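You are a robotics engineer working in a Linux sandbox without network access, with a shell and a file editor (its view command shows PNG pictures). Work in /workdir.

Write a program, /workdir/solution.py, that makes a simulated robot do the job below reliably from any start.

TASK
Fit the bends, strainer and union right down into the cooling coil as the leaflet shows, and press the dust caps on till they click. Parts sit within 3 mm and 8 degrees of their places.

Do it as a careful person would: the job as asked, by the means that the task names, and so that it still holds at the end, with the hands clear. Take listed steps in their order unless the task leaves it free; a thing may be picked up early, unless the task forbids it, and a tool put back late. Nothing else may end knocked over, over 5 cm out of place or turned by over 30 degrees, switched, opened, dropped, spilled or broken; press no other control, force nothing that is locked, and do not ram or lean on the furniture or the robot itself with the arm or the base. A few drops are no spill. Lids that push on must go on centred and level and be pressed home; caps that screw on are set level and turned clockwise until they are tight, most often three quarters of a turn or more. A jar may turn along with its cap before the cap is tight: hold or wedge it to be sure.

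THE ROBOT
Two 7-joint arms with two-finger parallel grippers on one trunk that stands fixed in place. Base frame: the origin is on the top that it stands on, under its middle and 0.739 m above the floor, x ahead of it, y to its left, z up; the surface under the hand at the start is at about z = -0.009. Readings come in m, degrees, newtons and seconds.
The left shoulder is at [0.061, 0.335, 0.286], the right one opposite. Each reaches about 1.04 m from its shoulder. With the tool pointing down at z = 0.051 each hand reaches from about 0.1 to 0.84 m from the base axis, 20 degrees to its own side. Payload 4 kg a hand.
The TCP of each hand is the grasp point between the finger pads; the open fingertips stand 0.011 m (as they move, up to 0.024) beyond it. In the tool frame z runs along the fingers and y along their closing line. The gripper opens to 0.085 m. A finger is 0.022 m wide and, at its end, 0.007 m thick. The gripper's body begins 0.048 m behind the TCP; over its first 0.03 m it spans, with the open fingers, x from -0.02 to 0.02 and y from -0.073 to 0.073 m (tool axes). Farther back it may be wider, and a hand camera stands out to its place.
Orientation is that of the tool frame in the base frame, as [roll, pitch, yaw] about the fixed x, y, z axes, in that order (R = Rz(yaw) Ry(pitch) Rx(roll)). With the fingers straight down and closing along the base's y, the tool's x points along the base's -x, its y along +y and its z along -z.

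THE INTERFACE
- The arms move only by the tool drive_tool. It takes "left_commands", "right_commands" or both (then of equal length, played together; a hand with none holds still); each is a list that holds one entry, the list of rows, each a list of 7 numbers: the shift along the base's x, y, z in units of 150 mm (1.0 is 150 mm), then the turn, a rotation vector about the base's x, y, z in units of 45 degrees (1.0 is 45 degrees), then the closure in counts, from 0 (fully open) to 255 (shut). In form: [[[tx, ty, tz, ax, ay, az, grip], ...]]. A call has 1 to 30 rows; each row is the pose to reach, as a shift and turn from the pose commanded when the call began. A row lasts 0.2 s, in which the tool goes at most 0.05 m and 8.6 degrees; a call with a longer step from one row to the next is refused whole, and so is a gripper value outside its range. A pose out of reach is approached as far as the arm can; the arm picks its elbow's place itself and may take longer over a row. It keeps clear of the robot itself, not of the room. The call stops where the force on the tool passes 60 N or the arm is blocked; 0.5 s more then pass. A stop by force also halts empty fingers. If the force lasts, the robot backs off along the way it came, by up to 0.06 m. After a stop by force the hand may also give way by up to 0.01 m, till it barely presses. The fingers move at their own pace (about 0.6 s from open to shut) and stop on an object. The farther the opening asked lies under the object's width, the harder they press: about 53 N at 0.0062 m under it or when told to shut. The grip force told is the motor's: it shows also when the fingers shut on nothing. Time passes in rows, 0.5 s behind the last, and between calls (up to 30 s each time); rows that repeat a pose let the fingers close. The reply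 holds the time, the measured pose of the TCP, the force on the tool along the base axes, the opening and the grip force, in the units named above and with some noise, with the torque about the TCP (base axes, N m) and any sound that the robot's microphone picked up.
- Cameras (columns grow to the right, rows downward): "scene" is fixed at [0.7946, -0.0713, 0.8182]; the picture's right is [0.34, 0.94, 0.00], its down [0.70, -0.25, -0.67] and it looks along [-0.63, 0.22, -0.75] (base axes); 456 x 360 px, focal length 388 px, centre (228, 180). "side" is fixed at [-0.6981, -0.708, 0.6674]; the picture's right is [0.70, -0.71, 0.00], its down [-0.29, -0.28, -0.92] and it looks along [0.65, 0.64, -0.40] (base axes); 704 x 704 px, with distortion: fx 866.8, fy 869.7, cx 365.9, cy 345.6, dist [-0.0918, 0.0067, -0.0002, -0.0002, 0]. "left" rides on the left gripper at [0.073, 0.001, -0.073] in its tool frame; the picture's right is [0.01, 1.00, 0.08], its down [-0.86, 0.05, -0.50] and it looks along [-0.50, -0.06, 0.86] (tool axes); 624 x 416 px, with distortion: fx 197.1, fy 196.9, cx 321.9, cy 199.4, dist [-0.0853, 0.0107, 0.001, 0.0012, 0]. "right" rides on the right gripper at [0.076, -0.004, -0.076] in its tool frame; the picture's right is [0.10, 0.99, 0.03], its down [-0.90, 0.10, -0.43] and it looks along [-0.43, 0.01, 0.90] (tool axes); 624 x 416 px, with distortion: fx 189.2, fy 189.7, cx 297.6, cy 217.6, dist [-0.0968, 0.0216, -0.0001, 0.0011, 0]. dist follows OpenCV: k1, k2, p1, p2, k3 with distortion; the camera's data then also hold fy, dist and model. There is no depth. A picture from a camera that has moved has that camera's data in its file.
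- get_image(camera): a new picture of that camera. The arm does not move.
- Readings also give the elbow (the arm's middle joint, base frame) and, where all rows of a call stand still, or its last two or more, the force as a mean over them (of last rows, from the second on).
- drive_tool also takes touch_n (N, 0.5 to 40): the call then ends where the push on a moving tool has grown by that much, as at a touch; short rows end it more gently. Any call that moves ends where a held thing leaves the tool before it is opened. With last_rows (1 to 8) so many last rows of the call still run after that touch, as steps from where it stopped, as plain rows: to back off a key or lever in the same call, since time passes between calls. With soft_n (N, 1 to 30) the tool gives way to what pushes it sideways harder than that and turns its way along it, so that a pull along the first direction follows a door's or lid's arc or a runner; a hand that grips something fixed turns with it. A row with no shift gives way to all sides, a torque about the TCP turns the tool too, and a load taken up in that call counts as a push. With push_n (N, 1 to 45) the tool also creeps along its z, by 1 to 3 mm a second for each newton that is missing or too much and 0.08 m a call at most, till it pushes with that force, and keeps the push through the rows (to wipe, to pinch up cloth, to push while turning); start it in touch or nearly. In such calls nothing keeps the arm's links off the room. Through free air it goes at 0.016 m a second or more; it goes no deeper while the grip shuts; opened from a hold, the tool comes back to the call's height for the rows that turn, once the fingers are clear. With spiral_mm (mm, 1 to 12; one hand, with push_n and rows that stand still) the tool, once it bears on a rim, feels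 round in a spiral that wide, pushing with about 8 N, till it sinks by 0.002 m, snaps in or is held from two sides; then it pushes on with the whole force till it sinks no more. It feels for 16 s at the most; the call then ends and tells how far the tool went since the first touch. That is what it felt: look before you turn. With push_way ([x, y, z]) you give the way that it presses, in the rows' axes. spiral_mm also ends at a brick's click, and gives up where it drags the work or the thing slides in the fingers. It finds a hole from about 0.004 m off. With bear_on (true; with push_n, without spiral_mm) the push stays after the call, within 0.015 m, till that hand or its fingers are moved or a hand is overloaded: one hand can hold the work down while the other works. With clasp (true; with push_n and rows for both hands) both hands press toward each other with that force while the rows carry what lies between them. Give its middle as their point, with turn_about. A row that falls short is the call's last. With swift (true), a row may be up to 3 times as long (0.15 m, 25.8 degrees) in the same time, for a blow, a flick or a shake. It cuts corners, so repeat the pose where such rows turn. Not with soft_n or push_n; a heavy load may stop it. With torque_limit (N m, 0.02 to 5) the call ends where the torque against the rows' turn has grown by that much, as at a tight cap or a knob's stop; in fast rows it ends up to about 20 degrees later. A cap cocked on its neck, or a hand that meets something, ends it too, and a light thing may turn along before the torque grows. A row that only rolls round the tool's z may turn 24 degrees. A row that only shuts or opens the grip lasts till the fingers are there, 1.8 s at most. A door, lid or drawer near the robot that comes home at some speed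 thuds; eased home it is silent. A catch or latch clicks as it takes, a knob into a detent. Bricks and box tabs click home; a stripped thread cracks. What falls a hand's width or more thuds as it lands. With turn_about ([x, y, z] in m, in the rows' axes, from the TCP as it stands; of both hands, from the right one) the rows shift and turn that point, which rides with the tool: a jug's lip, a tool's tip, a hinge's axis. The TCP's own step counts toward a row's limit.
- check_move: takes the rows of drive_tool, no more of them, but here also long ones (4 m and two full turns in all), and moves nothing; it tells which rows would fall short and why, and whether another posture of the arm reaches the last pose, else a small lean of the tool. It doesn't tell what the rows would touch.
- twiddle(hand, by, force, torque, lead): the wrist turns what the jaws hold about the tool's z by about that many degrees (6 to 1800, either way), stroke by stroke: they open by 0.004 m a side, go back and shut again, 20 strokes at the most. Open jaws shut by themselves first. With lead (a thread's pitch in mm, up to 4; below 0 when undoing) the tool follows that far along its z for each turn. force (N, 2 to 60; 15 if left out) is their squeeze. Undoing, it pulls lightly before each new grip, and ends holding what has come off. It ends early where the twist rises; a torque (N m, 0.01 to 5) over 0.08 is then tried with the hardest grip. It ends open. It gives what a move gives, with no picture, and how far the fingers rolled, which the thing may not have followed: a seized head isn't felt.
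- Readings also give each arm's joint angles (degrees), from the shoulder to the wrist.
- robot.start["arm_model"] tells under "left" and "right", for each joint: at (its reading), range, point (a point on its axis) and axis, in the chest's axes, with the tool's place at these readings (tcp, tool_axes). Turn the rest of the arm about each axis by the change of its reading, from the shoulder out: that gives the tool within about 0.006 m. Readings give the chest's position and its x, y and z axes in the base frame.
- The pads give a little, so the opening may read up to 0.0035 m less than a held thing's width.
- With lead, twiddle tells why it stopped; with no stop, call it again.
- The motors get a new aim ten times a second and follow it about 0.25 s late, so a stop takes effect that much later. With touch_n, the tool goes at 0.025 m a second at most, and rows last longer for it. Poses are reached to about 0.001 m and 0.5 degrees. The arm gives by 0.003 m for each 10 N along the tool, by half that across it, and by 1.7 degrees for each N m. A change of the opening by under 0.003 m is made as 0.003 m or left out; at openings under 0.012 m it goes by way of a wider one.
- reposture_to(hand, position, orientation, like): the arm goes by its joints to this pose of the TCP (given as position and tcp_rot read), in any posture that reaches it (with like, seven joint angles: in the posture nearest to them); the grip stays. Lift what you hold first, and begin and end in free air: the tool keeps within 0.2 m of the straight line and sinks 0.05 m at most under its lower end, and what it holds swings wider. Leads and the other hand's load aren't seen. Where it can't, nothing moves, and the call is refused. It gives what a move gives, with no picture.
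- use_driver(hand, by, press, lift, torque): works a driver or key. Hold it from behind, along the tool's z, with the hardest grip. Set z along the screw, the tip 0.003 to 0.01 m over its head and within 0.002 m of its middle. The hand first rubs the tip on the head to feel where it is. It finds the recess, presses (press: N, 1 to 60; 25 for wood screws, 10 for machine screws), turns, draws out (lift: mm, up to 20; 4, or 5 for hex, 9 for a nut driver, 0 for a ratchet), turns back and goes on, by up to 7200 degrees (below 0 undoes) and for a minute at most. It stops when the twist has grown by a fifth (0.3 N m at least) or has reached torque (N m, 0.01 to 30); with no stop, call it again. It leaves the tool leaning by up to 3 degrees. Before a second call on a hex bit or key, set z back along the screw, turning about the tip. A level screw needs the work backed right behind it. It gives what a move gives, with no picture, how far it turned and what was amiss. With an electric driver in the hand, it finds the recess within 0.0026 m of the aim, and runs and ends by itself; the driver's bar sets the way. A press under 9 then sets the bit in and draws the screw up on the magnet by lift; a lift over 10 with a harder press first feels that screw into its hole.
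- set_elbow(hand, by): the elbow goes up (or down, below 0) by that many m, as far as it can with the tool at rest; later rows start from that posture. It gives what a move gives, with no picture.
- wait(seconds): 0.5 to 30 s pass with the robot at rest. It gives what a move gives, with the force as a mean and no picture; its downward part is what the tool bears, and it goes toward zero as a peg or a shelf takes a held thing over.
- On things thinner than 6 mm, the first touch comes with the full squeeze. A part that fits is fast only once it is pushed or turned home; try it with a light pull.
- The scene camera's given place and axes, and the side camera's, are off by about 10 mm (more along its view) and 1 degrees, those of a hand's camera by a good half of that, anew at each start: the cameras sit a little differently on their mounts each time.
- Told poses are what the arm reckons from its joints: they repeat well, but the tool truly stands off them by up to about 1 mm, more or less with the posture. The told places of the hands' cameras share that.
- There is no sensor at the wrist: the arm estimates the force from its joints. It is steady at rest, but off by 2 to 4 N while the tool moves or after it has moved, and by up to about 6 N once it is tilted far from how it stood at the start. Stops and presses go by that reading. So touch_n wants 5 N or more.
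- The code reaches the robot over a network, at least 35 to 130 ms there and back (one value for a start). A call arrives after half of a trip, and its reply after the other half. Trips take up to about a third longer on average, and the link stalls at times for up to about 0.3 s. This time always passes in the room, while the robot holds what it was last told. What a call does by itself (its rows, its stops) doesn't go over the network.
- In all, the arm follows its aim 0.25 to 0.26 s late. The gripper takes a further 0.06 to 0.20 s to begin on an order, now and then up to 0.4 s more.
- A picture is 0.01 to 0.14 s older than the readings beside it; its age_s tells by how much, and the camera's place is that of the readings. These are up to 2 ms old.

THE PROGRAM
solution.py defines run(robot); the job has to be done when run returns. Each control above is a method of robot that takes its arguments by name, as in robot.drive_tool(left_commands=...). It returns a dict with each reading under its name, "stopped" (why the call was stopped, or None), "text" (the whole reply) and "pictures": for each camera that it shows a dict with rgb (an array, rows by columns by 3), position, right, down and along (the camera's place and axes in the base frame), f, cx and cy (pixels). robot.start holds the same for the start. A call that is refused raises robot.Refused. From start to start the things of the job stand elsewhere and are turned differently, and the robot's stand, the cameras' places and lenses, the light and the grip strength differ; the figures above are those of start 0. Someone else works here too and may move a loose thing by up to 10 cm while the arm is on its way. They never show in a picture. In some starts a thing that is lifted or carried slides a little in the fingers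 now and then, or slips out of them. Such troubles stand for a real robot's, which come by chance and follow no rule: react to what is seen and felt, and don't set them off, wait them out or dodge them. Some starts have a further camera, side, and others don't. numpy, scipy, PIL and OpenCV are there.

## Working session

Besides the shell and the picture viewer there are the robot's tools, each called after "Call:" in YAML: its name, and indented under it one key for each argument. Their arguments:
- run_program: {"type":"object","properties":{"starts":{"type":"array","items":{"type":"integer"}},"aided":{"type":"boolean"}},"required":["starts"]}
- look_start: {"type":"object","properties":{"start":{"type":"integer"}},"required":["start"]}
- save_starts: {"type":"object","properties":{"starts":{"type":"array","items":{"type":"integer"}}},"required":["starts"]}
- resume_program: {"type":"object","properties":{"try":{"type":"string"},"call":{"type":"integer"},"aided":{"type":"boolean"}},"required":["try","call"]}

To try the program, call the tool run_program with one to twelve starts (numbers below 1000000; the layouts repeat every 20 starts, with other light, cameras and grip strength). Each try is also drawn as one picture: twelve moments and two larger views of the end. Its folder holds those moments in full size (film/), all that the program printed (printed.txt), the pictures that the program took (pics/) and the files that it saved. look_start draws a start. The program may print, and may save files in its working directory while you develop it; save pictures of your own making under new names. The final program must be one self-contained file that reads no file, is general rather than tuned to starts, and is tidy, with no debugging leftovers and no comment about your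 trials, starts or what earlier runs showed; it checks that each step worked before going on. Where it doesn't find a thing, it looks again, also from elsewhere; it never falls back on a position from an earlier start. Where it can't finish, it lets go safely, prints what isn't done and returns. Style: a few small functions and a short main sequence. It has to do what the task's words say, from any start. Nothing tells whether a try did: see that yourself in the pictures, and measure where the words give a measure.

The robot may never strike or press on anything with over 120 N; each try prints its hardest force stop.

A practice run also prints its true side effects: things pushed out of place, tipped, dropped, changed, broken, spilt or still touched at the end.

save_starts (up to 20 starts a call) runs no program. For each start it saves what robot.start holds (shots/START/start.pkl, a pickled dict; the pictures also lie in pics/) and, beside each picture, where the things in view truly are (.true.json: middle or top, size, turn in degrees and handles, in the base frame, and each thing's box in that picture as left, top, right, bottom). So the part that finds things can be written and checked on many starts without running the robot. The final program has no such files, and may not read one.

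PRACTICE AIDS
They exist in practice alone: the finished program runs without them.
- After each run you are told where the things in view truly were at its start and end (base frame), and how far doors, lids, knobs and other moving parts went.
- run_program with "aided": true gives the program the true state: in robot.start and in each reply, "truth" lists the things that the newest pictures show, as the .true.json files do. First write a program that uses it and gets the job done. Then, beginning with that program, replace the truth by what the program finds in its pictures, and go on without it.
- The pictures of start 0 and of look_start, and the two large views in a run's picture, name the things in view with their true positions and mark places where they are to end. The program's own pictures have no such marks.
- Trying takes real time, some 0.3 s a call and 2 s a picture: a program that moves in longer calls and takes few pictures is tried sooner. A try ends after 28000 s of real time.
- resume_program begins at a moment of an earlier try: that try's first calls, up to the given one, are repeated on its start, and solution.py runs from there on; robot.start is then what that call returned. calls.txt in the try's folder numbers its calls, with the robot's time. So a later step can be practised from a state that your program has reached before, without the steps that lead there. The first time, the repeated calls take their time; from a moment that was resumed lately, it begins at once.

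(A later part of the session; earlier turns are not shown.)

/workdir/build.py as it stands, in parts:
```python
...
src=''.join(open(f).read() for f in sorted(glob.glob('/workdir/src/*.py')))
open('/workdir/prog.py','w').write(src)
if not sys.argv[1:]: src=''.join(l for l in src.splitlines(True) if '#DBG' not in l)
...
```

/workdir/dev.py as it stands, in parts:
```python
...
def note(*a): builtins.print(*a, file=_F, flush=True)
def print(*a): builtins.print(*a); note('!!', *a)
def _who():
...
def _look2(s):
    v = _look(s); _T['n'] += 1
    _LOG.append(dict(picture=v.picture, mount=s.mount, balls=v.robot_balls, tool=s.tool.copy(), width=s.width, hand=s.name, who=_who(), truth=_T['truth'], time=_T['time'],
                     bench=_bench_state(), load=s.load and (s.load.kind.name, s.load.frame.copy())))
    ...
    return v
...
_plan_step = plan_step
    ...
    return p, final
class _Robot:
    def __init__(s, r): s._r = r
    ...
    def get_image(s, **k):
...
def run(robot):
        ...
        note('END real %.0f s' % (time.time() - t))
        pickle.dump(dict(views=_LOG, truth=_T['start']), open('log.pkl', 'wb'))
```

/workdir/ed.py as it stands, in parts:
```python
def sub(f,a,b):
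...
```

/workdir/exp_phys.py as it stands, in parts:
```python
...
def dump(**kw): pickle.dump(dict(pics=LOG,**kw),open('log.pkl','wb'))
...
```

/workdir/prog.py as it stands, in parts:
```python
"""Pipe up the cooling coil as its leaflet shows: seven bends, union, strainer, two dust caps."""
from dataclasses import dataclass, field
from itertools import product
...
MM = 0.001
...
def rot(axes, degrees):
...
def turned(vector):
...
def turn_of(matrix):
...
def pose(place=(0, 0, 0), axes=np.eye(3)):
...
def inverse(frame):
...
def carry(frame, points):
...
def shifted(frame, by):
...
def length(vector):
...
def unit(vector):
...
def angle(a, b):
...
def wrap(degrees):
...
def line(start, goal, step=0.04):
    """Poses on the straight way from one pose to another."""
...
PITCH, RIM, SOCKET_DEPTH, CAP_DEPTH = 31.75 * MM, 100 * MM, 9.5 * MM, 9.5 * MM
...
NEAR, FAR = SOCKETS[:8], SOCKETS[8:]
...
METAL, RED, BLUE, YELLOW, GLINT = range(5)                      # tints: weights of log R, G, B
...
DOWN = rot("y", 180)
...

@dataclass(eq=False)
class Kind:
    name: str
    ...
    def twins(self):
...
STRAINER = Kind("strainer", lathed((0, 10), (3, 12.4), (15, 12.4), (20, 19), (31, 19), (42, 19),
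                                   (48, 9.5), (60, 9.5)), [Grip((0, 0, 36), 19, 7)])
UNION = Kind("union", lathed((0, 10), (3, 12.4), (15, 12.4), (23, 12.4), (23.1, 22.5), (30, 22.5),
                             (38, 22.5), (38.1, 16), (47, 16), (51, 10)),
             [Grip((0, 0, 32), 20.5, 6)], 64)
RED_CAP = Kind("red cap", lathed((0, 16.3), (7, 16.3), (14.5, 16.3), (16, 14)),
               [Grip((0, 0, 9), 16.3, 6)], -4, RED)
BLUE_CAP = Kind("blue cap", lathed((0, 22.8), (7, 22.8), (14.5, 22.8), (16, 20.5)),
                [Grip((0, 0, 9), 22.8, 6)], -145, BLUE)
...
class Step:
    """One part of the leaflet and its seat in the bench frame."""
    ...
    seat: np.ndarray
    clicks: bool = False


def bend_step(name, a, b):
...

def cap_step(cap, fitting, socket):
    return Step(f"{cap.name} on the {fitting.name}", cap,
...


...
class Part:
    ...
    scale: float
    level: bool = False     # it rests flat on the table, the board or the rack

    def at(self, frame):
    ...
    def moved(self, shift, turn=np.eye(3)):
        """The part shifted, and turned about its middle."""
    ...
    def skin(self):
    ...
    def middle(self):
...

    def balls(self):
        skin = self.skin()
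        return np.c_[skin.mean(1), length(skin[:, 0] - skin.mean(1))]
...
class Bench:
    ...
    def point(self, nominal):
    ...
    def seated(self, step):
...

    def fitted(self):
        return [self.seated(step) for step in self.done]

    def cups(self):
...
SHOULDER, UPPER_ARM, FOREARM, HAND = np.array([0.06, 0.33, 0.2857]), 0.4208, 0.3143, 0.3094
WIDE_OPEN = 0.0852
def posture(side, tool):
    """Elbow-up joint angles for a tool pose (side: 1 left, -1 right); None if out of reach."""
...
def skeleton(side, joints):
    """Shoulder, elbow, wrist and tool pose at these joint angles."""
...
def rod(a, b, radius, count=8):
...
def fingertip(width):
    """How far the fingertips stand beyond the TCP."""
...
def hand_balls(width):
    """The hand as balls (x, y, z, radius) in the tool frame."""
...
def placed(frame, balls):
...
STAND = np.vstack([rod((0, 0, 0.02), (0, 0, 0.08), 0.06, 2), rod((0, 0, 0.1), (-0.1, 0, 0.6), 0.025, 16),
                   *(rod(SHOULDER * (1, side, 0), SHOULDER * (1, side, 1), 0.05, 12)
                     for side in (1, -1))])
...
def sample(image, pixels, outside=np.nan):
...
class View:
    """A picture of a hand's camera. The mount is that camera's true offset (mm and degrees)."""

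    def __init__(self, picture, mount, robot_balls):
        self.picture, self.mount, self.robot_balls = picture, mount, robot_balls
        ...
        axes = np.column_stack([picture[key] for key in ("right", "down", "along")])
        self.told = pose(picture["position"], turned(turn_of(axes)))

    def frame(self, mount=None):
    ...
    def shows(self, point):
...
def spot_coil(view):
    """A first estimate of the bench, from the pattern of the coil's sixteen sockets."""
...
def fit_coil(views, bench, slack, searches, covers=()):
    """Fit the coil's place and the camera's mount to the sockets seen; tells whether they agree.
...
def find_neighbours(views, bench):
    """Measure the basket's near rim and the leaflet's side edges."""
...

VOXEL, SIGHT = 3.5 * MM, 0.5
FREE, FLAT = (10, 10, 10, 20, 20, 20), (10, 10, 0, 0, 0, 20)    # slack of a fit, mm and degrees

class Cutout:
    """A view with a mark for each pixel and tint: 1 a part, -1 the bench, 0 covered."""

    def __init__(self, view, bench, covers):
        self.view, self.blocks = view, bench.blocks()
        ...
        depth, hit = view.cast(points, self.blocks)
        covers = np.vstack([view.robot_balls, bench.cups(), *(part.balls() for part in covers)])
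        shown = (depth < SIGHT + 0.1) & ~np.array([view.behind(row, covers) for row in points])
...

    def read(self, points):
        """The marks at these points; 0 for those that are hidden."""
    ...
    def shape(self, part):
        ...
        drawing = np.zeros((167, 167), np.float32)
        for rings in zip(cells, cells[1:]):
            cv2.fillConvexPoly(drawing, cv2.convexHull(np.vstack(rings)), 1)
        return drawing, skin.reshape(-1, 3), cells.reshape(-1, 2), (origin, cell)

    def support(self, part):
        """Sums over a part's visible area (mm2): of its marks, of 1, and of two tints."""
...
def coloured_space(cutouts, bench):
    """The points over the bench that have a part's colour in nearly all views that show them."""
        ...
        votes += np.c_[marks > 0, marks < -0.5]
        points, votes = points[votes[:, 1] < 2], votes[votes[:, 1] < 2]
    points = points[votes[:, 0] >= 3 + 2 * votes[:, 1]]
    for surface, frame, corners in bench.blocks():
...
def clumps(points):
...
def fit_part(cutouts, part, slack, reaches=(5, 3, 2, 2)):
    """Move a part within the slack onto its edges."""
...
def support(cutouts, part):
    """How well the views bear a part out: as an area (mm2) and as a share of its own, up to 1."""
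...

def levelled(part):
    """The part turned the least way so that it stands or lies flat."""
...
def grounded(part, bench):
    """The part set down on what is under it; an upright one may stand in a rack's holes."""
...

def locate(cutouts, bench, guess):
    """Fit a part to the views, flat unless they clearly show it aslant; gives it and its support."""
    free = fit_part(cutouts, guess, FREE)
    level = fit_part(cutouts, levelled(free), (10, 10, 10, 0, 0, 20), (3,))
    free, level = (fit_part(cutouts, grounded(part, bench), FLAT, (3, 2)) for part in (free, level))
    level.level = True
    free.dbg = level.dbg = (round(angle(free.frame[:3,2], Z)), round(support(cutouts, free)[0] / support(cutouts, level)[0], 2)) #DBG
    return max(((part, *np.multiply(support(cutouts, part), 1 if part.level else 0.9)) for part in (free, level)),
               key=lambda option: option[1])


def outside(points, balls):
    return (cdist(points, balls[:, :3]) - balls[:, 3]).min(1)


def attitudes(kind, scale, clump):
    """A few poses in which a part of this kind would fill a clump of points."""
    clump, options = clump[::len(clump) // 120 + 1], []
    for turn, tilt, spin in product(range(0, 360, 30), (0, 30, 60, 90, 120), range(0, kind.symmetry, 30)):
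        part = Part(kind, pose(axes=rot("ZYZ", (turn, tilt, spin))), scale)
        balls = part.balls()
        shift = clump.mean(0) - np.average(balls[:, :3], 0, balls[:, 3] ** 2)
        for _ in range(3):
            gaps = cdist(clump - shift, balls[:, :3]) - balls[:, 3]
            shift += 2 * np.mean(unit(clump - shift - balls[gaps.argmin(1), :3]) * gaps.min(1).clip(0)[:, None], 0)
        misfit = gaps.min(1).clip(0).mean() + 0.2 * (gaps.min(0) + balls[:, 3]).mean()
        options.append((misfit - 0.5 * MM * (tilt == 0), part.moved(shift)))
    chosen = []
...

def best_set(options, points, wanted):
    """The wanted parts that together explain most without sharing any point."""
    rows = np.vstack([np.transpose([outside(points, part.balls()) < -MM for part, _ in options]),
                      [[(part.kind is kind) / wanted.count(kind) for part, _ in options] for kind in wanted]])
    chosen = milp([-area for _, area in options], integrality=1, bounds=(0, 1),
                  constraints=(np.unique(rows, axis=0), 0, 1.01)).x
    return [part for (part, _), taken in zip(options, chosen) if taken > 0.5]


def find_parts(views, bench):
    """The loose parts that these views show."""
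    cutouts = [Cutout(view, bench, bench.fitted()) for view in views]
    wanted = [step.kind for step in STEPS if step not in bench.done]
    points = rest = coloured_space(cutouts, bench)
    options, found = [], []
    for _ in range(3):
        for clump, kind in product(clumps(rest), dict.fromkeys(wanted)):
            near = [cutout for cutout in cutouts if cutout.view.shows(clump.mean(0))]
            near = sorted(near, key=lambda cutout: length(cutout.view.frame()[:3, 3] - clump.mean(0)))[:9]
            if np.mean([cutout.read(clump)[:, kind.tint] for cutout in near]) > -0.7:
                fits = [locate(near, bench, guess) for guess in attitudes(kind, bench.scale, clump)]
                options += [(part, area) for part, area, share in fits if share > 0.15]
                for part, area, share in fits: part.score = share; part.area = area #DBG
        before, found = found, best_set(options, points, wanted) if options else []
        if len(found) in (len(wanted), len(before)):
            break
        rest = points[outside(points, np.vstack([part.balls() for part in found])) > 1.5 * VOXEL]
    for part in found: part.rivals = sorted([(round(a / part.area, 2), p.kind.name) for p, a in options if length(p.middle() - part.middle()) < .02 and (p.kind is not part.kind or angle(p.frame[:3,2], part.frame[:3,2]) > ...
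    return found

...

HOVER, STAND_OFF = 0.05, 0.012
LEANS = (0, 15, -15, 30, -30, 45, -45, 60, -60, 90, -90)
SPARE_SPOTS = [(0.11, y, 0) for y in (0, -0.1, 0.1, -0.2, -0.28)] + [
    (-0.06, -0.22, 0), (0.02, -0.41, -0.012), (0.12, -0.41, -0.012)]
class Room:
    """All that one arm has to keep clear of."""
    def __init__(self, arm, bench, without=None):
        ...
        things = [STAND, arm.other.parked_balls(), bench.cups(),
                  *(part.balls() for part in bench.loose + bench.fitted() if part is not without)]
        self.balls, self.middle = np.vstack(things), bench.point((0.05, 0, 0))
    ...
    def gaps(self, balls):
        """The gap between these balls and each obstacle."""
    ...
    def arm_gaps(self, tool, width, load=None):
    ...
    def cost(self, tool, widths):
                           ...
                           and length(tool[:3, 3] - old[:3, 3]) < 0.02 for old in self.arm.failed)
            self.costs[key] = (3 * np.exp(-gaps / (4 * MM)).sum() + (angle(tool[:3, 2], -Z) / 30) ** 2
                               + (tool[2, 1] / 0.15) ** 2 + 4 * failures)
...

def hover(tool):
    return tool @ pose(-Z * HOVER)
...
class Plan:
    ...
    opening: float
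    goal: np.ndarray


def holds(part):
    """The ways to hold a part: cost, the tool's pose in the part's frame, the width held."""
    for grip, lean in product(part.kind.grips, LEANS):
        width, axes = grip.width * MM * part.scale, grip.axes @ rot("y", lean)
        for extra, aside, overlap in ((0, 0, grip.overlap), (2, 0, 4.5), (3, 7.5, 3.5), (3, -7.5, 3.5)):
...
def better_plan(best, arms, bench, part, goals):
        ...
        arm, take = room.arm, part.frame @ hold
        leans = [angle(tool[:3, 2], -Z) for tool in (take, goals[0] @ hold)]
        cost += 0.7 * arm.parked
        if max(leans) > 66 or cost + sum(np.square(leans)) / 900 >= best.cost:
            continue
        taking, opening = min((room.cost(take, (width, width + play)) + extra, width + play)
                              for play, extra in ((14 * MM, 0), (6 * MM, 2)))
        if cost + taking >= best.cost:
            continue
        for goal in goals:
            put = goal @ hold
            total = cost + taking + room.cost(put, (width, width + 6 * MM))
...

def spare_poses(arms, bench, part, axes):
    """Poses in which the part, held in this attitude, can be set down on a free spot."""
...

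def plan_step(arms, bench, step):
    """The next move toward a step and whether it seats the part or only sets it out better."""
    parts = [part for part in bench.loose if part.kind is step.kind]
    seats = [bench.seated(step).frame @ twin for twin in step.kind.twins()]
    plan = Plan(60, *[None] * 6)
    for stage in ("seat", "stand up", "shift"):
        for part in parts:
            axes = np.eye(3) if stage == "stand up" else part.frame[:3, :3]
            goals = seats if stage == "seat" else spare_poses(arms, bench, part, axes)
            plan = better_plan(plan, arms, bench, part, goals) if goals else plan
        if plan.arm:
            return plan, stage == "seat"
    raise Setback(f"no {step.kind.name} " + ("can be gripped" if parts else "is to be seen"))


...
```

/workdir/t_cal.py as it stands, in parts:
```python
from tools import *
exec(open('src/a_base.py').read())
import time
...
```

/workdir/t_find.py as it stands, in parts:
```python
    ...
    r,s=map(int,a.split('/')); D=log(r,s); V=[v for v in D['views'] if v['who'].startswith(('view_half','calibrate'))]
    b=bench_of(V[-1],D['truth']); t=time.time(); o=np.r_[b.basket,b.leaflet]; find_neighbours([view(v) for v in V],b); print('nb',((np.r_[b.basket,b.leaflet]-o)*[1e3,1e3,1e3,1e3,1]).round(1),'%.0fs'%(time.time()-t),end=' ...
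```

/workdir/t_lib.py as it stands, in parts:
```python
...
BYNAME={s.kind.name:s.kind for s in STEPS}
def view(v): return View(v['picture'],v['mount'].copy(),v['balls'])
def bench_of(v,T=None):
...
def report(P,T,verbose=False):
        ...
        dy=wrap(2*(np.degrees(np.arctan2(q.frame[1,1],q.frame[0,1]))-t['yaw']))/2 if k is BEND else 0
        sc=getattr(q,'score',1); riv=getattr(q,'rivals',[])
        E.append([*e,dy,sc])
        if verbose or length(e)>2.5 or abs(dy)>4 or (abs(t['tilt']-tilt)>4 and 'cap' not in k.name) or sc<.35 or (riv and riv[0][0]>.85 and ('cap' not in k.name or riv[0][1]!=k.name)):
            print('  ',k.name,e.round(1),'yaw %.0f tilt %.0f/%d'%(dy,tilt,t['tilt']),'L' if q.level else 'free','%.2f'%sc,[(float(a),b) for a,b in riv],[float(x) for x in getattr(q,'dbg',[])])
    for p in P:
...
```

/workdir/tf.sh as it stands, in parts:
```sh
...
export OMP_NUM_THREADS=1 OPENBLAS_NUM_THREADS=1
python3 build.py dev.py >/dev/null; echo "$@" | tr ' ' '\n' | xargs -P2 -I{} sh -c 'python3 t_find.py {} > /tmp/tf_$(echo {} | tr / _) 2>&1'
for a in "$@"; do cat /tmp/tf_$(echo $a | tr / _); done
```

View /workdir/v/a.png

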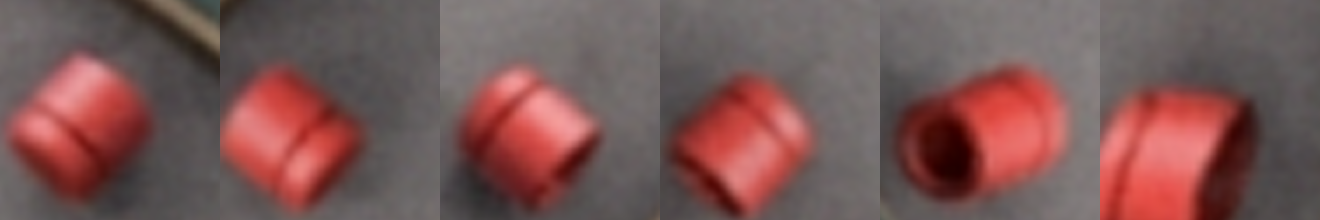

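```bash
cd /workdir && cp -r src src_old1 && python3 - <<'E'
from ed import sub
# ---- vision
sub('src/a_base.py','from dataclasses import dataclass, field','from copy import copy\nfrom dataclasses import dataclass, field')
sub('src/c_vision.py','''    def __init__(self, picture, mount, robot_balls):''','''    def __init__(self, picture, offset, mount, robot_balls):''')
sub('src/c_vision.py','''pose(picture["position"], turned''','''pose(picture["position"] + offset, turned''')
sub('src/c_vision2.py','''    def __init__(self, view, bench, covers):''','''    def __init__(self, view, bench):''')
sub('src/c_vision2.py','''bench.cups(), *(part.balls() for part in covers)])''','''bench.cups()])''')
sub('src/c_vision2.py','''    def read(self, points):''','''    def without(self, parts):
        """The same with these parts covered."""
        covered, other = np.zeros(self.depth.shape, np.uint8), copy(self)
        for part in parts:
            if angle(carry(inverse(self.view.frame()), part.middle()), Z) < 70:
                draw(covered, np.rint(self.view.pixels(part.skin())).astype(np.int32))
        shown = cv2.dilate(covered, np.ones((5, 5))) == 0
        other.marks, other.depth = self.marks * shown[..., None], self.depth * shown
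        return other

    def read(self, points):''')
sub('src/c_vision2.py','''        for rings in zip(cells, cells[1:]):
            cv2.fillConvexPoly(drawing, cv2.convexHull(np.vstack(rings)), 1)
''','''        draw(drawing, cells)
''')
sub('src/c_vision2.py','''class Cutout:''','''def draw(image, rings):
    for pair in zip(rings, rings[1:]):
        cv2.fillConvexPoly(image, cv2.convexHull(np.vstack(pair)), 1)


class Cutout:''')
sub('src/c_vision2.py','''        points, votes = points[votes[:, 1] < 2], votes[votes[:, 1] < 2]
    points = points[votes[:, 0] >= 3 + 2 * votes[:, 1]]''','''        likely = votes[:, 1] < 2 + votes[:, 0] // 4
        points, votes = points[likely], votes[likely]
    points = points[votes[:, 0] >= 3 + 3 * votes[:, 1]]''')
sub('src/c_vision2.py','''def levelled(part):''','''def showing(cutouts, point):
    """The nearest of the views that show a point."""
    near = [cutout for cutout in cutouts if cutout.view.shows(point)]
    return sorted(near, key=lambda cutout: length(cutout.view.frame()[:3, 3] - point))[:9]


def absent(cutouts, part, others):
    """Whether the views show mostly bench where a part should be."""
    sums = [cutout.without(others).support(part) for cutout in showing(cutouts, part.middle())]
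    marked, area, *_ = np.sum([np.zeros(4), *sums], 0)
    note('absent?', part.kind.name, round(marked / (area + 1), 2), round(area)) #DBG
    return area > 50 and marked < -0.1 * area


def levelled(part):''')
s=open('src/c_vision2.py').read()
i=s.index('def locate'); j=s.index('def outside')
s=s[:i]+'''def locate(cutouts, bench, guess):
    """Fit a part to the views, flat unless they clearly show it aslant."""
    free = fit_part(cutouts, guess, FREE)
    level = fit_part(cutouts, levelled(free), (10, 10, 10, 0, 0, 20), (3,))
    fits = [fit_part(cutouts, grounded(part, bench), FLAT, (3, 2)) for part in (level, free)]
    fits += [free] * int(free.middle()[2] > bench.point(Z * RIM)[2])
    for part, trust in zip(fits, (1, 0.88, 0.88)):
        part.area, part.share = trust * np.array(support(cutouts, part))
    return max(fits, key=lambda part: part.area)


def right_way_round(cutouts, cap):
    """The cap turned so that its open end is the darker one."""
    def brightness(end, outward):
        cutout = min(cutouts, key=lambda cutout: angle(cutout.view.frame()[:3, 3] - end, outward))
        if angle(cutout.view.frame()[:3, 3] - end, outward) > 72:
            return 0.65
        image, pixels = cutout.view.rgb.max(-1), cutout.view.pixels
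        return sample(image, pixels([end]), 0)[0] / sample(image, pixels(cap.skin()), 1).mean()

    axis = cap.frame[:3, 2]
    note('ends', round(angle(axis, Z)), brightness(cap.frame[:3, 3], -axis), brightness(2 * cap.middle() - cap.frame[:3, 3], axis)) #DBG
    if brightness(cap.frame[:3, 3], -axis) > brightness(2 * cap.middle() - cap.frame[:3, 3], axis):
        cap.frame = cap.moved(0, turned(180 * cap.frame[:3, 0])).frame


'''+s[j:]
s=s.replace('"""The cap turned so that','"""Turn a cap\'s pose so that')
i=s.index('def best_set')
s=s[:i]+'''def best_set(options, points, wanted):
    """The wanted parts that together explain most without sharing any point."""
    rows = np.vstack([np.transpose([outside(points, part.balls()) < -MM for part in options]),
                      [[(part.kind is kind) / wanted.count(kind) for part in options] for kind in wanted]])
    chosen = milp([-part.area for part in options], integrality=1, bounds=(0, 1),
                  constraints=(np.unique(rows, axis=0), 0, 1.01)).x
    return [part for part, taken in zip(options, chosen) if taken > 0.5]


def find_parts(cutouts, bench):
    """The loose parts that these views show."""
    cutouts = [cutout.without(bench.fitted()) for cutout in cutouts]
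    wanted = [step.kind for step in bench.to_do()]
    points = rest = coloured_space(cutouts, bench)
    options, found = [], []
    for _ in range(3):
        for clump, kind in product(clumps(rest), dict.fromkeys(wanted)):
            near = showing(cutouts, clump.mean(0))
            if len(near) > 2 and np.mean([cutout.read(clump)[:, kind.tint] > 0 for cutout in near]) > 0.1:
                options += [locate(near, bench, guess) for guess in attitudes(kind, bench.scale, clump)]
        global OPTIONS; OPTIONS = options #DBG
        options = [part for part in options if part.share > FAINT]
        before, found = found, best_set(options, points, wanted) if options else []
        if len(found) in (len(wanted), len(before)):
            break
        rest = points[outside(points, np.vstack([part.balls() for part in found])) > 1.5 * VOXEL]
    for part in found: part.rivals = sorted([(round(float(p.area / part.area), 2), p.kind.name) for p in options if length(p.middle() - part.middle()) < .02 and (p.kind is not part.kind or angle(p.frame[:3,2], part.frame[:3,2]) > 30)])[::-1][:2] #DBG
    return found
'''
s=s.replace('VOXEL, SIGHT = 3.5 * MM, 0.5','VOXEL, SIGHT, FAINT = 3.5 * MM, 0.5, 0.15')
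open('src/c_vision2.py','w').write(s)
# ---- model
sub('src/b_model.py','''    level: bool = False     # it rests flat on the table, the board or the rack
''','''    area: float = 0         # how much of it the pictures bear out, in mm2 and as a share
    share: float = 0
''')
sub('src/b_model.py','''    def balls(self):
        skin''','''    def needs_close_look(self):
        return self.kind.tint != METAL or self.share < 0.3 or angle(self.frame[:3, 2], Z) > 1

    def balls(self):
        skin''')
sub('src/b_model.py','''    def fitted(self):
        return [self.seated(step) for step in self.done]
''','''    def fitted(self, but=None):
        return [self.seated(step) for step in self.done if step is not but]

    def others(self, part):
        return [other for other in self.loose if other is not part] + self.fitted()

    def to_do(self):
        return [step for step in STEPS if step not in self.done]
''')
sub('src/b_model.py','''    clicks: bool = False
''','''    fitting: "Step" = None      # what a cap goes on
''')
s=open('src/b_model.py').read(); i=s.index('def cap_step'); j=s.index('@dataclass(eq=False)\nclass Part')
s=s[:i]+'''def cap_step(cap, fitting):
    return Step(cap.name, cap, shifted(fitting.seat, Z * (fitting.kind.height - CAP_DEPTH)), fitting)


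OUTLET = Step("union", UNION, pose(FAR[0] - Z * SOCKET_DEPTH))
INLET = Step("strainer", STRAINER, pose(NEAR[0] - Z * SOCKET_DEPTH))
STEPS = [*(bend_step(f"back bend {k // 2 + 1}", FAR[k], FAR[k + 1]) for k in (1, 3, 5)),
         bend_step("cross bend", NEAR[7], FAR[7]),
         *(bend_step(f"front bend {k // 2 + 1}", NEAR[k], NEAR[k + 1]) for k in (1, 3, 5)),
         OUTLET, INLET, cap_step(RED_CAP, INLET), cap_step(BLUE_CAP, OUTLET)]


'''+s[j:]
i=s.index('STAND = ')
s=s[:i]+'''STAND = np.vstack([rod((0, 0, 0.02), (0, 0, 0.08), 0.06, 2), rod((-0.05, 0, 0.11), (0.05, 0, 0.11), 0.045, 3),
                   rod((0, 0, 0.1), (-0.1, 0, 0.6), 0.025, 16),
                   *(rod(SHOULDER * (1, side, 0), SHOULDER * (1, side, 1), 0.052, 12)
                     for side in (1, -1))])
'''
open('src/b_model.py','w').write(s)
# ---- plan
sub('src/d_plan.py','''*(part.balls() for part in bench.loose + bench.fitted() if part is not without)]''','''*(part.balls() for part in bench.others(without))]''')
sub('src/d_plan.py','HOVER, STAND_OFF = 0.05, 0.012','HOVER, STAND_OFF = 0.05, 0.014')
sub('src/d_plan.py','''    goal: np.ndarray

''','''    goal: np.ndarray
    seats: bool = False

''')
s=open('src/d_plan.py').read(); i=s.index('def plan_step')
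s=s[:i]+'''def plan_step(arms, bench, step):
    """The next move toward a step: seat a part, or else stand or lay it down for a better grip."""
    parts = [part for part in bench.loose if part.kind is step.kind]
    seats = [bench.seated(step).frame @ twin for twin in step.kind.twins()]
    plan = Plan(60, *[None] * 6)
    for tilts in ((), (0,), (90, -90)):
        for part in parts:
            goals = spare_poses(arms, bench, part, tilts) if tilts else seats
            plan = better_plan(plan, arms, bench, part, goals)
        if plan.arm:
            plan.seats = not tilts
            return plan
    raise Setback(f"no {step.kind.name} " + ("can be gripped" if parts else "is to be seen"))
'''
i=s.index('def spare_poses'); j=s.index('def plan_step')
s=s[:i]+'''def spare_poses(arms, bench, part, tilts):
    """Poses in which the part, tilted so, can be set down on a free spot."""
    room, goals = Room(arms[0], bench, part), []
    for spot in bench.point(SPARE_SPOTS):
        free = room.gaps(rod(spot + Z * 0.035, spot + Z * 0.05, 0.03, 2)).min() > 0
        if free and length(spot - part.middle()) > 0.04:
            for tilt, turn in product(tilts, range(0, 360, 30)):
                laid = part.at(pose(axes=rot("yz", (tilt, turn))))
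                goals.append(shifted(laid.frame, spot - np.r_[laid.middle()[:2], laid.skin()[..., 2].min()]))
    return goals


'''+s[j:]
open('src/d_plan.py','w').write(s)
sub('src/d_plan.py','''        leans = [angle(tool[:3, 2], -Z) for tool in (take, goals[0] @ hold)]
        cost += 0.7 * arm.parked
        if max(leans) > 66 or cost + sum(np.square(leans)) / 900 >= best.cost:
            continue
''','''        cost += 0.7 * arm.parked
        if lean(take) > 66 or cost + (lean(take) / 30) ** 2 >= best.cost:
            continue
        suitable = [goal for goal in goals if goal[2, :3] @ hold[:3, 2] < -0.4]
        if not suitable:
            continue
''')
sub('src/d_plan.py','''        for goal in goals:
            put''','''        for goal in suitable:
            put''')
sub('src/d_plan.py','(angle(tool[:3, 2], -Z) / 30) ** 2','(lean(tool) / 30) ** 2')
sub('src/d_plan.py','''def hover(tool):''','''def lean(tool):
    return angle(tool[:3, 2], -Z)


def hover(tool):''')
sub('src/d_plan.py','''    for grip, lean in product(part.kind.grips, LEANS):
        width, axes = grip.width * MM * part.scale, grip.axes @ rot("y", lean)''','''    for grip, slant in product(part.kind.grips, LEANS):
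        width, axes = grip.width * MM * part.scale, grip.axes @ rot("y", slant)''')
E
cat > src/e_arm.py <<'E'


# ---------------------------------------------------------------- the arms

class Arm:
    """One arm. Its offset makes the poses that it tells agree with those of the other arm."""

    def __init__(self, robot, name):
        self.robot, self.name, self.side = robot, name, 1 if name == "left" else -1
        self.other, self.load, self.parked, self.failed = None, None, False, []
        self.opening, self.offset, self.mount = WIDE_OPEN, np.zeros(3), np.zeros(6)
        self.rest = pose((0.36, 0.5 * self.side, 0.45), rot("z", -60 * self.side) @ DOWN)
        self.read(robot.start)
        self.aim, camera = self.tool, robot.start["pictures"][name]
        self.camera = carry(inverse(self.tool), camera["position"] - 0.012 * np.array(camera["along"]))

    def read(self, reply):
        own = {key[len(self.name) + 1:]: np.array(reply[key]) for key in reply if key.startswith(self.name)}
        self.tool = pose(own["position"] + self.offset, rot("xyz", own["tcp_rot"]))
        self.force, self.width, self.joints = own["ft_force"], float(own["width"]), own["joint angles"]
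        self.stopped, self.text = reply.get("stopped"), reply.get("text", "")

    def command(self, control, **arguments):
        try:
            self.read(control(**arguments))
        except self.robot.Refused as refusal:
            raise Setback(f"the {self.name} arm cannot go there ({refusal})") from None

    def heard_click(self):
        return any(row.startswith("heard") and ("snap" in row or "click" in row)
                   for row in self.text.splitlines())

    def hand(self, width):
        return np.vstack([hand_balls(width), np.r_[self.camera, 0.025]])

    def parked_balls(self):
        shoulder, elbow, wrist, tool = skeleton(self.side, posture(self.side, self.rest))
        return np.vstack([rod(shoulder, elbow, 0.06), rod(elbow, wrist, 0.055),
                          rod(wrist, tool[:3, 3], 0.08)])

    def look(self):
        picture = self.robot.get_image(camera=self.name)["pictures"][self.name]
        fingers = hand_balls(self.width)
        fingers = placed(self.tool, fingers[fingers[:, 2] > -0.09])
        return View(picture, self.offset, self.mount, np.vstack([fingers, STAND, self.other.parked_balls()]))

    def drive(self, path, **options):
        """Run through these poses; stops early where the robot does."""
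        count = round(255 * (1 - self.opening / WIDE_OPEN))
        for first in range(0, len(path), 30):
            poses = path[first:first + 30]
            rows = [[*((at[:3, 3] - self.aim[:3, 3]) / 0.15).tolist(),
                     *(turn_of(at @ inverse(self.aim)) / 45).tolist(), count] for at in poses]
            self.command(self.robot.drive_tool, **{f"{self.name}_commands": [rows]}, **options)
            way, self.aim = unit(poses[-1][:3, 3] - self.aim[:3, 3]), poses[-1]
            if "on the row's line" in self.text:
                self.aim = shifted(self.aim, way * (way @ (self.tool - self.aim)[:3, 3]))
            elif self.stopped or "short by" in self.text:
                self.aim = self.tool
            if self.load and self.width < 5 * MM:
                self.load = None
                raise Setback("the part slipped out of the fingers")
            if self.stopped:
                break

    def move(self, *goals, step=0.04):
        """Go straight from pose to pose through free air."""
        path = [at for a, b in zip([self.aim, *goals], goals) for at in line(a, b, step)]
        self.drive(path + path[-1:])
        if self.stopped or length((self.tool - goals[-1])[:3, 3]) > 0.012:
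            self.aim = self.tool
            raise Setback(f"the {self.name} arm did not get through ({self.stopped})")

    def feel(self, goal, newtons, step):
        """Go toward a pose till the tool meets something; tells how far it is still off."""
        for _ in range(2):
            self.drive(line(self.aim, goal, step) + [goal], touch_n=newtons)
            if not self.stopped or self.heard_click():
                break
        return length((self.tool - goal)[:3, 3])

    def settle(self):
        """Work off what the arm misses its aim by in free air."""
        goal = self.aim
        for gain in (0.8, 0.6):
            miss = inverse(goal) @ self.tool
            if length(miss[:3, 3]) > 0.8 * MM or length(turn_of(miss)) > 0.8:
                self.aim = goal @ pose(miss[:3, 3] * gain, turned(turn_of(miss) * gain))
                self.move(goal)

    def set_fingers(self, opening):
        if opening != self.opening:
            self.opening = min(opening, WIDE_OPEN)
            self.drive([self.aim] * 4)

    def swing(self, goal):
        """Go by the joints, through free air, into the elbow-up posture at this pose."""
        self.command(self.robot.reposture_to, hand=self.name, position=(goal[:3, 3] - self.offset).tolist(),
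                     orientation=Rotation.from_matrix(goal[:3, :3]).as_euler("xyz", degrees=True).tolist(),
                     like=posture(self.side, goal).tolist())
        self.aim = self.tool if self.stopped else goal
        if self.stopped:
            raise Setback(f"the {self.name} arm did not get through ({self.stopped})")

    def park(self):
        if not self.parked:
            if self.tool[2, 3] < 0.24:
                self.drive(line(self.aim, shifted(self.aim, Z * (0.27 - self.tool[2, 3]))))
            self.swing(self.rest)
            self.parked = True

    def travel(self, bench, goal):
        """Go to a pose round all obstacles, with the other arm out of the way."""
        across = Room(self, bench).route(self.tool, goal, self.width, self.load)
        if not across:
            raise Setback(f"no free way for the {self.name} arm")
        self.other.park()
        self.parked = False
        if self.load:
            self.move(*across, goal)
            return
        if across[0][2, 3] > self.tool[2, 3] + 2 * MM:
            self.move(across[0])
        self.swing(across[-1])
        if length(goal[:3, 3] - self.aim[:3, 3]) > 0.1 * MM:
            self.move(goal)

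    def look_at(self, bench, target, heading, height, slant=0.42):
        """A view of a point from about this heading and height; None where the arm has none."""
        room = Room(self, bench)
        for higher, turn in product(height + np.array([0, 0.035, 0.07, 0.12]), (0, 20, -20)):
            axes = rot("z", heading + turn) @ DOWN
            tool = pose(target + axes[:, 0] * (slant * (higher + 0.075) - 0.08) + Z * higher, axes)
            if room.arm_gaps(tool, self.width).min() > 0.02 and room.route(self.tool, tool, self.width):
                with suppress(Setback):
                    self.travel(bench, tool)
                    return self.look()
        return None

    def look_round(self, bench, looks):
        """Views for these (target, heading, height), taken in the order of the wrist's roll."""
        def roll(look):
            x, y, _ = look[0] - SHOULDER * (1, self.side, 1)
            return self.side * wrap(np.degrees(np.arctan2(y, x)) - look[1] - 180)

        self.set_fingers(WIDE_OPEN)
        looks = sorted(looks, key=roll, reverse=bool(self.joints[6] > 0))
        return [view for look in looks if (view := self.look_at(bench, *look))]
E
cat > src/f_job.py <<'E'


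# ---------------------------------------------------------------- getting to know the bench

def find_bench(arm):
    arm.other.park()
    for x, y, z, heading in ((0.33, 0.02, 0.3, 0), (0.36, -0.08, 0.32, -20), (0.3, 0.12, 0.34, 0),
                             (0.3, 0.02, 0.32, -160)):
        with suppress(Setback):
            arm.swing(pose((x, y, z), rot("z", heading) @ DOWN))
            if bench := spot_coil(arm.look()):
                return bench
    raise Setback("the coil is not to be seen")


def touch_rim(arm, bench):
    """The height of the sockets' rims, felt with the shut fingers."""
    arm.set_fingers(0)
    for socket, heading in product(FAR[[3, 5, 1]], (90, 0, 180)):
        axes = bench.frame[:3, :3] @ rot("z", heading * arm.side) @ DOWN
        tool = pose(bench.point(socket) + Z * fingertip(0), axes)
        with suppress(Setback):
            arm.travel(bench, shifted(tool, Z * 0.015))
            arm.feel(shifted(tool, -Z * 0.012), 6, 1.5 * MM)
            height, touched = arm.tool[2, 3] - fingertip(0), arm.stopped
            arm.move(hover(tool))
            if touched:
                return height
    raise Setback("the coil is not where it was seen")


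def calibrate(arm, bench):
    """Learn how the hand's camera truly sits, and where the coil stands, by sight and touch."""
    slack, views = [20, 20, 20, 4, 6, 10, 10, 10, 1, 1, 1], []
    for turn in (0, 35, -35):
        views += arm.look_round(bench, [
            (bench.point((0, y, RIM)), (heading + turn) * arm.side, height) for y, heading, height in (
                (-0.06, 5, 0.07), (0.06, 15, 0.16), (0, 90, 0.1), (0.05, 170, 0.07), (-0.05, 180, 0.16))])
        if len(views) >= 4 and fit_coil(views, bench, slack, (24, 6, 0)):
            bench.frame = shifted(bench.frame, Z * (touch_rim(arm, bench) - bench.point(Z * RIM)[2]))
            slack[2] = 0
            fit_coil(views, bench, slack, (6, 0))
            return views
    raise Setback(f"the {arm.name} camera does not show the coil clearly")


def view_from_above(arm, bench, x, y, headings=range(0, 360, 60)):
    return arm.look_round(bench, [(bench.point((x, y, 0)), heading, 0.24) for heading in headings])


def view_closely(arm, bench, point, headings=range(45, 360, 90)):
    views = arm.look_round(bench, [(point, heading, 0.07, 0.85) for heading in headings])
    return [Cutout(view, bench) for view in views]


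def examine(arm, bench, part):
    """Take a close look at how a part lies; tells whether it is there at all."""
    cutouts = view_closely(arm, bench, part.middle())
    if len(cutouts) < 3:
        cutouts += view_closely(arm.other, bench, part.middle())
    cutouts = [cutout.without(bench.others(part)) for cutout in cutouts]
    if len(cutouts) < 2:
        return True
    guesses, is_cap = [part], part.kind.tint != METAL
    if is_cap:
        guesses += [part.moved(0, rot("yz", attitude) @ part.frame[:3, :3].T)
                    for attitude in ((0, 0), (90, 0), (90, 45), (90, 90), (90, 135))]
    seen = max((locate(cutouts, bench, guess) for guess in guesses), key=lambda fit: fit.area)
    note('examine', part.kind.name, len(cutouts), ((seen.middle() - part.middle()) / MM).round(1), [(round(angle(p.frame[:3, 2], Z)), round(p.area)) for p in [locate(cutouts, bench, guess) for guess in guesses]], round(seen.share, 2)) #DBG
    if seen.share > FAINT:
        part.frame = seen.frame
        if is_cap:
            right_way_round(cutouts, part)
    return seen.share > FAINT


def take_stock(arms, bench, views):
    """Find the loose parts in these views, and farther afield where some are missing."""
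    cutouts = [Cutout(view, bench) for view in views]
    for farther in ([], [(0.12, 0.05), (-0.13, 0.12), (-0.08, 0.46), (0.14, 0.42)]):
        for arm, (x, y) in product(arms, farther):
            views = view_from_above(arm, bench, x, y * arm.side, range(30, 360, 90))
            cutouts += [Cutout(view, bench) for view in views]
        bench.loose = find_parts(cutouts, bench)
        bench.loose = [part for part in sorted(bench.loose, key=lambda part: -part.middle()[1])
                       if not part.needs_close_look()
                       or examine(arms[int(part.middle()[1] > bench.frame[1, 3])], bench, part)]
        if len(bench.loose) == len(bench.to_do()):
            break


def get_to_know(arms):
    right, left = arms
    bench = find_bench(right)
    views = calibrate(right, bench) + view_from_above(right, bench, 0, -0.25)
    seen_from_left = copy(bench)
    left_views = calibrate(left, seen_from_left)
    left.offset = bench.point(Z * RIM) - seen_from_left.point(Z * RIM)
    for view in left_views:
        view.told = shifted(view.told, left.offset)
    views += left_views + view_from_above(left, bench, 0, 0.25)
    find_neighbours(views, bench)
    take_stock(arms, bench, views)
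    return bench


def check_coil(arm, bench):
    """Look the coil over and reopen each step whose part is not in its place."""
    cutouts = view_closely(arm, bench, bench.point(Z * (RIM + 0.04)), range(0, 360, 60))
    follow_coil(cutouts, bench)
    bench.done = [step for step in bench.done if not absent(cutouts, bench.seated(step), bench.fitted(step))]
    return [cutout.view for cutout in cutouts]


def follow_coil(cutouts, bench):
    """The board may creep a little while it is worked on."""
    if cutouts:
        covers = [part.balls() for part in bench.fitted()]
        fit_coil([cutout.view for cutout in cutouts], bench, [2, 2, 0, 0.3] + [0] * 7, (8, 0), covers)


def follow_fitting(arm, bench, step):
    """Take the coil's place from the fitting that is about to be capped."""
    fitting = bench.seated(step)
    cutouts = [cutout.without(bench.fitted(step)) for cutout in view_closely(arm, bench, fitting.middle())]
    seen = fit_part(cutouts, fitting, (2, 2, 0, 0, 0, 0))
    note('fitting', ((seen.middle() - fitting.middle()) / MM).round(1), support(cutouts, seen)) #DBG
    if support(cutouts, seen)[1] < FAINT:
        raise Setback(f"the {step.name} is not in its place")
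    bench.frame = shifted(bench.frame, seen.middle() - fitting.middle())


# ---------------------------------------------------------------- moving the parts

def pick(plan, bench):
    arm, part, take = plan.arm, plan.part, plan.part.frame @ plan.hold
    arm.set_fingers(plan.opening)
    arm.travel(bench, hover(take))
    if absent([Cutout(arm.look(), bench)], part, bench.others(part)):
        raise Setback(f"the {part.kind.name} has been moved")
    arm.settle()
    if arm.feel(take, 10, 5 * MM) > 3 * MM:
        raise Setback(f"the fingers met something beside the {part.kind.name}")
    miss = (inverse(take) @ arm.tool)[:3, 3] * (1, 0, 1)
    arm.set_fingers(0)
    if abs(arm.width + MM - plan.width) > 3.5 * MM:
        raise Setback(f"the fingers missed the {part.kind.name}")
    if arm.feel(shifted(arm.aim, Z * 0.025), 12, 5 * MM) > 5 * MM:
        arm.feel(take, 6, 2 * MM)
        raise Setback(f"the {part.kind.name} does not come free")
    bench.loose.remove(part)
    arm.load = part.at(inverse(plan.hold @ pose(miss)))


def let_go(arm):
    arm.load = None
    arm.set_fingers(arm.width + 7 * MM)
    arm.move(hover(arm.aim), step=0.02)


def set_down(arm, bench, goal):
    put, part = goal @ inverse(arm.load.frame), arm.load.at(goal)
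    arm.travel(bench, shifted(put, Z * 0.025))
    arm.feel(put, 5, MM)
    bench.loose.append(part)
    let_go(arm)


def press(arm, put, clicks):
    """Push the held part down to its seat; tells whether it went home, and how far it is short."""
    rest = arm.force
    arm.feel(put, 6, 1.5 * MM)
    clicked, entry, entry_aim = arm.heard_click(), arm.tool, arm.aim
    for _ in range(25):
        short, push = arm.tool[2, 3] - put[2, 3], arm.force - rest
        enough = 11 if short > 5.5 * MM else 50 if clicks else 25 if short > 2 * MM else 8
        if clicked or push[2] > enough or short < -5 * MM:
            break
        aside = (0.6 * (entry - arm.tool)[:3, 3] + push * 0.05 * MM) * (1, 1, 0)
        arm.drive([shifted(arm.aim, aside - Z * 2.5 * MM)] * 2)
        clicked = arm.heard_click()
    if clicked:
        arm.drive([shifted(arm.aim, -Z * 2 * MM)] * 2)
    arm.drive(line(arm.aim, shifted(entry_aim, Z * (arm.tool - entry)[2, 3]), 0.01))
    return clicked or -5 * MM < short < (2.5 if clicks else 5.5) * MM and push[2] > enough, short


def insert(plan, bench, step):
    arm, above = plan.arm, Z * (SOCKET_DEPTH + STAND_OFF)
    put = plan.goal @ inverse(arm.load.frame)
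    arm.travel(bench, shifted(put, above))
    if step.fitting:
        held = arm.load.at(arm.tool @ arm.load.frame)
        seen = fit_part([Cutout(arm.look(), bench)], held, (0, 0, 5, 0, 0, 0), (10, 5, 3))
        note('slide', ((held.middle() - seen.middle()) / MM).round(1)) #DBG
        put = shifted(put, np.clip(held.middle() - seen.middle() - MM, 0, 8 * MM))
    for aside in (0, 1.7, -1.7, 3.4, -3.4, 0, 5, -5):
        aim = shifted(put, unit(np.cross(put[:3, 1], Z)) * aside * MM)
        arm.move(shifted(aim, above))
        arm.settle()
        home, short = press(arm, aim, clicks=bool(step.fitting))
        note('press', aside, home, round(short / MM, 1)) #DBG
        if home:
            bench.done.append(step)
            let_go(arm)
            return
        put = shifted(put, Z * np.clip(short - SOCKET_DEPTH, 0, 5 * MM))    # it slid in the fingers
        arm.move(shifted(aim, above), step=0.01)
    raise Setback(f"the {step.kind.name} does not go home")


def confirm(arm, bench, step):
    part = bench.seated(step)
    cutouts = view_closely(arm, bench, part.middle(), (60, 180, 300))
    follow_coil(cutouts, bench)
    if absent(cutouts, part, bench.fitted(step)):
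        raise Setback(f"the {step.kind.name} did not stay in its place")


def advance(arms, bench, step):
    """Seat the part for a step, or set it out so that it can be seated."""
    plan = plan_step(arms, bench, step)
    if plan.part.needs_close_look():
        if step.fitting:
            follow_fitting(plan.arm, bench, step.fitting)
        if not examine(plan.arm, bench, plan.part):
            raise Setback(f"the {step.kind.name} has been moved")
        plan = plan_step(arms, bench, step)
    try:
        pick(plan, bench)
        if plan.seats:
            insert(plan, bench, step)
        else:
            set_down(plan.arm, bench, plan.goal)
    except Setback:
        back_out(plan, bench)
        raise
    if plan.seats:
        confirm(plan.arm, bench, step)
    if not bench.to_do():
        check_coil(plan.arm, bench)


def back_out(plan, bench):
    """Put back what the hand holds, as gently as can be, and draw the hand away."""
    arm = plan.arm
    arm.failed.append(plan.part.frame @ plan.hold)
    with suppress(Setback):
        if arm.load:
            set_down(arm, bench, plan.part.frame)
            return
    with suppress(Setback):
        if arm.load:
            arm.feel(shifted(arm.aim, -Z * arm.aim[2, 3]), 6, 4 * MM)
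        let_go(arm)


# ---------------------------------------------------------------- the job

def pipe_up(arms, bench):
    setbacks = 0
    for _ in range(40):
        if not bench.to_do() or setbacks > 10:
            break
        step = bench.to_do()[0]
        try:
            advance(arms, bench, step)
        except Setback as setback:
            print(f"{step.name}: {setback}; looking again")
            setbacks += 1
            views = check_coil(min(arms, key=lambda arm: arm.parked), bench)
            views += [view for arm in arms for view in view_from_above(arm, bench, 0, 0.25 * arm.side)]
            take_stock(arms, bench, views)


def run(robot):
    arms = right, left = Arm(robot, "right"), Arm(robot, "left")
    right.other, left.other = left, right
    to_do = STEPS
    try:
        bench = get_to_know(arms)
        try:
            pipe_up(arms, bench)
        finally:
            to_do = bench.to_do()
    except Setback as setback:
        print(setback)
    for arm in arms:
        with suppress(Setback):
            arm.park()
    print("Not done: " + ", ".join(step.name for step in to_do) if to_do else "All parts are fitted.")
E
python3 - <<'E'
from ed import sub
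sub('src/a_base.py','from copy import copy','from contextlib import suppress\nfrom copy import copy')
sub('build.py',"open('/workdir/prog.py','w').write(src)","open('/workdir/prog.py','w').write(src+'\\ndef note(*a): pass\\n')")
s=open('dev.py').read()
s=s.replace("picture=v.picture, mount=s.mount,","picture=v.picture, view=v, mount=s.mount,")
i=s.index('def plan_step'); j=s.index('class _Robot')
s=s[:i]+'''def plan_step(arms, bench, step):
    t = time.time(); p = _plan_step(arms, bench, step)
    note('PLAN', step.name, p.arm.name, 'final' if p.seats else 'staging', 'cost %.1f lean %.0f %.0f' % (p.cost, lean(p.part.frame @ p.hold), lean(p.goal @ p.hold)), p.part.middle(), 'tilt', round(angle(p.part.frame[:3, 2], Z)), 'w', round(p.width, 4), '%.1fs' % (time.time() - t))
    return p
_find_parts = find_parts
def find_parts(cutouts, bench):
    P = _find_parts(cutouts, bench)
    note('FOUND', len(P), 'of', len(bench.to_do()), 'in', len(cutouts), '; '.join('%s %s t%d %.2f' % (p.kind.name, (p.middle() * 1000).round().astype(int), round(angle(p.frame[:3, 2], Z)), p.share) for p in P))
    return P
_Setback = Setback
class Setback(_Setback):
    def __init__(s, *a): super().__init__(*a); note('SETBACK', *a, _who())
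'''+s[j:]
s=s.replace("        pickle.dump(","        for v in _LOG: v['offset'] = v.pop('view').told[:3, 3] - v['picture']['position']\n        pickle.dump(")
open('dev.py','w').write(s)
sub('t_lib.py',"View(v['picture'],v['mount'].copy()","View(v['picture'],v.get('offset',np.zeros(3)),v['mount'].copy()")
s=open('t_lib.py').read().replace("getattr(q,'score',1)","q.share").replace("p.score","p.share").replace("'L' if q.level else 'free',","").replace(",[float(x) for x in getattr(q,'dbg',[])]",""); open('t_lib.py','w').write(s)
sub('t_find.py',"find_parts([view(v) for v in V],b)","find_parts([Cutout(view(v),b) for v in V],b)")
open('t_find.py','a').write('''    F=[p for p in prog.OPTIONS if min(length(p.middle()-q.middle()) for q in P)>.03 and p.share>.08]; print('   spurious',[(p.kind.name,carry(inverse(b.frame),p.middle()).round(3),round(float(p.share),2)) for p in sorted(F,key=lambda p:-p.share)[:3]])\n''')
E
./tf.sh 8/2 9/1 9/5 8/8 9/19 9/17; python3 -m pyflakes prog.py 2>&1 | head
```

```text
nb [ 1.9 -1.7 -2.  -2.2 -1.1] 2s 8/2 24s
   bend [ 1.1 -0.7 -0.2] yaw 0 tilt 0/0 0.30 []
   bend [ 1.5  0.1 -0.2] yaw -1 tilt 0/0 0.32 []
   n 11 mean [ 0.24  0.17 -0.1   0.16  0.49] sd [1.05 0.58 0.14 0.89 0.16]
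   spurious [('union', array([-0.036,  0.003,  0.037]), 0.21), ('union', array([-0.036, -0.   ,  0.036]), 0.2), ('strainer', array([-0.036,  0.   ,  0.035]), 0.15)]
nb [ 2.3 -3.1 -3.6 -0.2  0.2] 2s 9/1 26s
   n 11 mean [-0.4   0.12 -0.52 -0.37  0.68] sd [0.53 0.46 0.16 0.9  0.1 ]
   spurious [('union', array([-0.037,  0.001,  0.037]), 0.32), ('union', array([-0.037, -0.   ,  0.037]), 0.29), ('union', array([-0.037, -0.011,  0.037]), 0.22)]
nb [ 1.3 -2.7 -3.9 -3.5 -0. ] 2s 9/5 30s
   n 11 mean [ 0.51 -0.55  0.35  0.48  0.56] sd [1.35 0.71 0.34 0.64 0.14]
   spurious [('bend', array([ 0.206, -0.029,  0.008]), 0.29), ('union', array([ 0.207, -0.028,  0.003]), 0.24), ('union', array([ 0.21 , -0.03 , -0.001]), 0.24)]
nb [ 0.5 -2.6 -4.  -0.3 -0.5] 2s 8/8 29s
   union [-1.3 -0.7 -1. ] yaw 0 tilt 0/0 0.68 [(0.89, 'strainer')]
   n 11 mean [-0.43 -0.34 -0.94  0.1   0.67] sd [0.74 0.58 0.4  0.5  0.14]
   spurious [('strainer', array([ 0.232, -0.154, -0.002]), 0.33), ('union', array([ 0.217, -0.152,  0.002]), 0.31), ('union', array([ 0.216, -0.151,  0.003]), 0.3)]
nb [-1.2 -0.2 -4.1 -1.7 -0.5] 2s 9/19 29s
   bend [-0.8  0.8  0.7] yaw -2 tilt 30/22 0.43 [(0.4, 'strainer'), (0.38, 'bend')]
   n 11 mean [-0.36  0.11 -0.28 -0.07  0.59] sd [0.53 0.73 0.38 0.85 0.12]
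   spurious [('union', array([-0.038,  0.001,  0.038]), 0.19), ('union', array([-0.039,  0.001,  0.037]), 0.18), ('bend', array([ 0.207, -0.098,  0.013]), 0.16)]
nb [ 1.6 -2.9 -2.9  0.5  0.4] 2s 9/17 28s
   n 11 mean [-0.55  0.44 -0.62  0.08  0.68] sd [0.62 0.55 0.26 0.45 0.12]
   spurious [('union', array([ 0.223, -0.13 , -0.001]), 0.4), ('union', array([ 0.223, -0.129, -0.001]), 0.4), ('union', array([ 0.222, -0.129, -0.001]), 0.36)]
python3.13: No module named pyflakes
```

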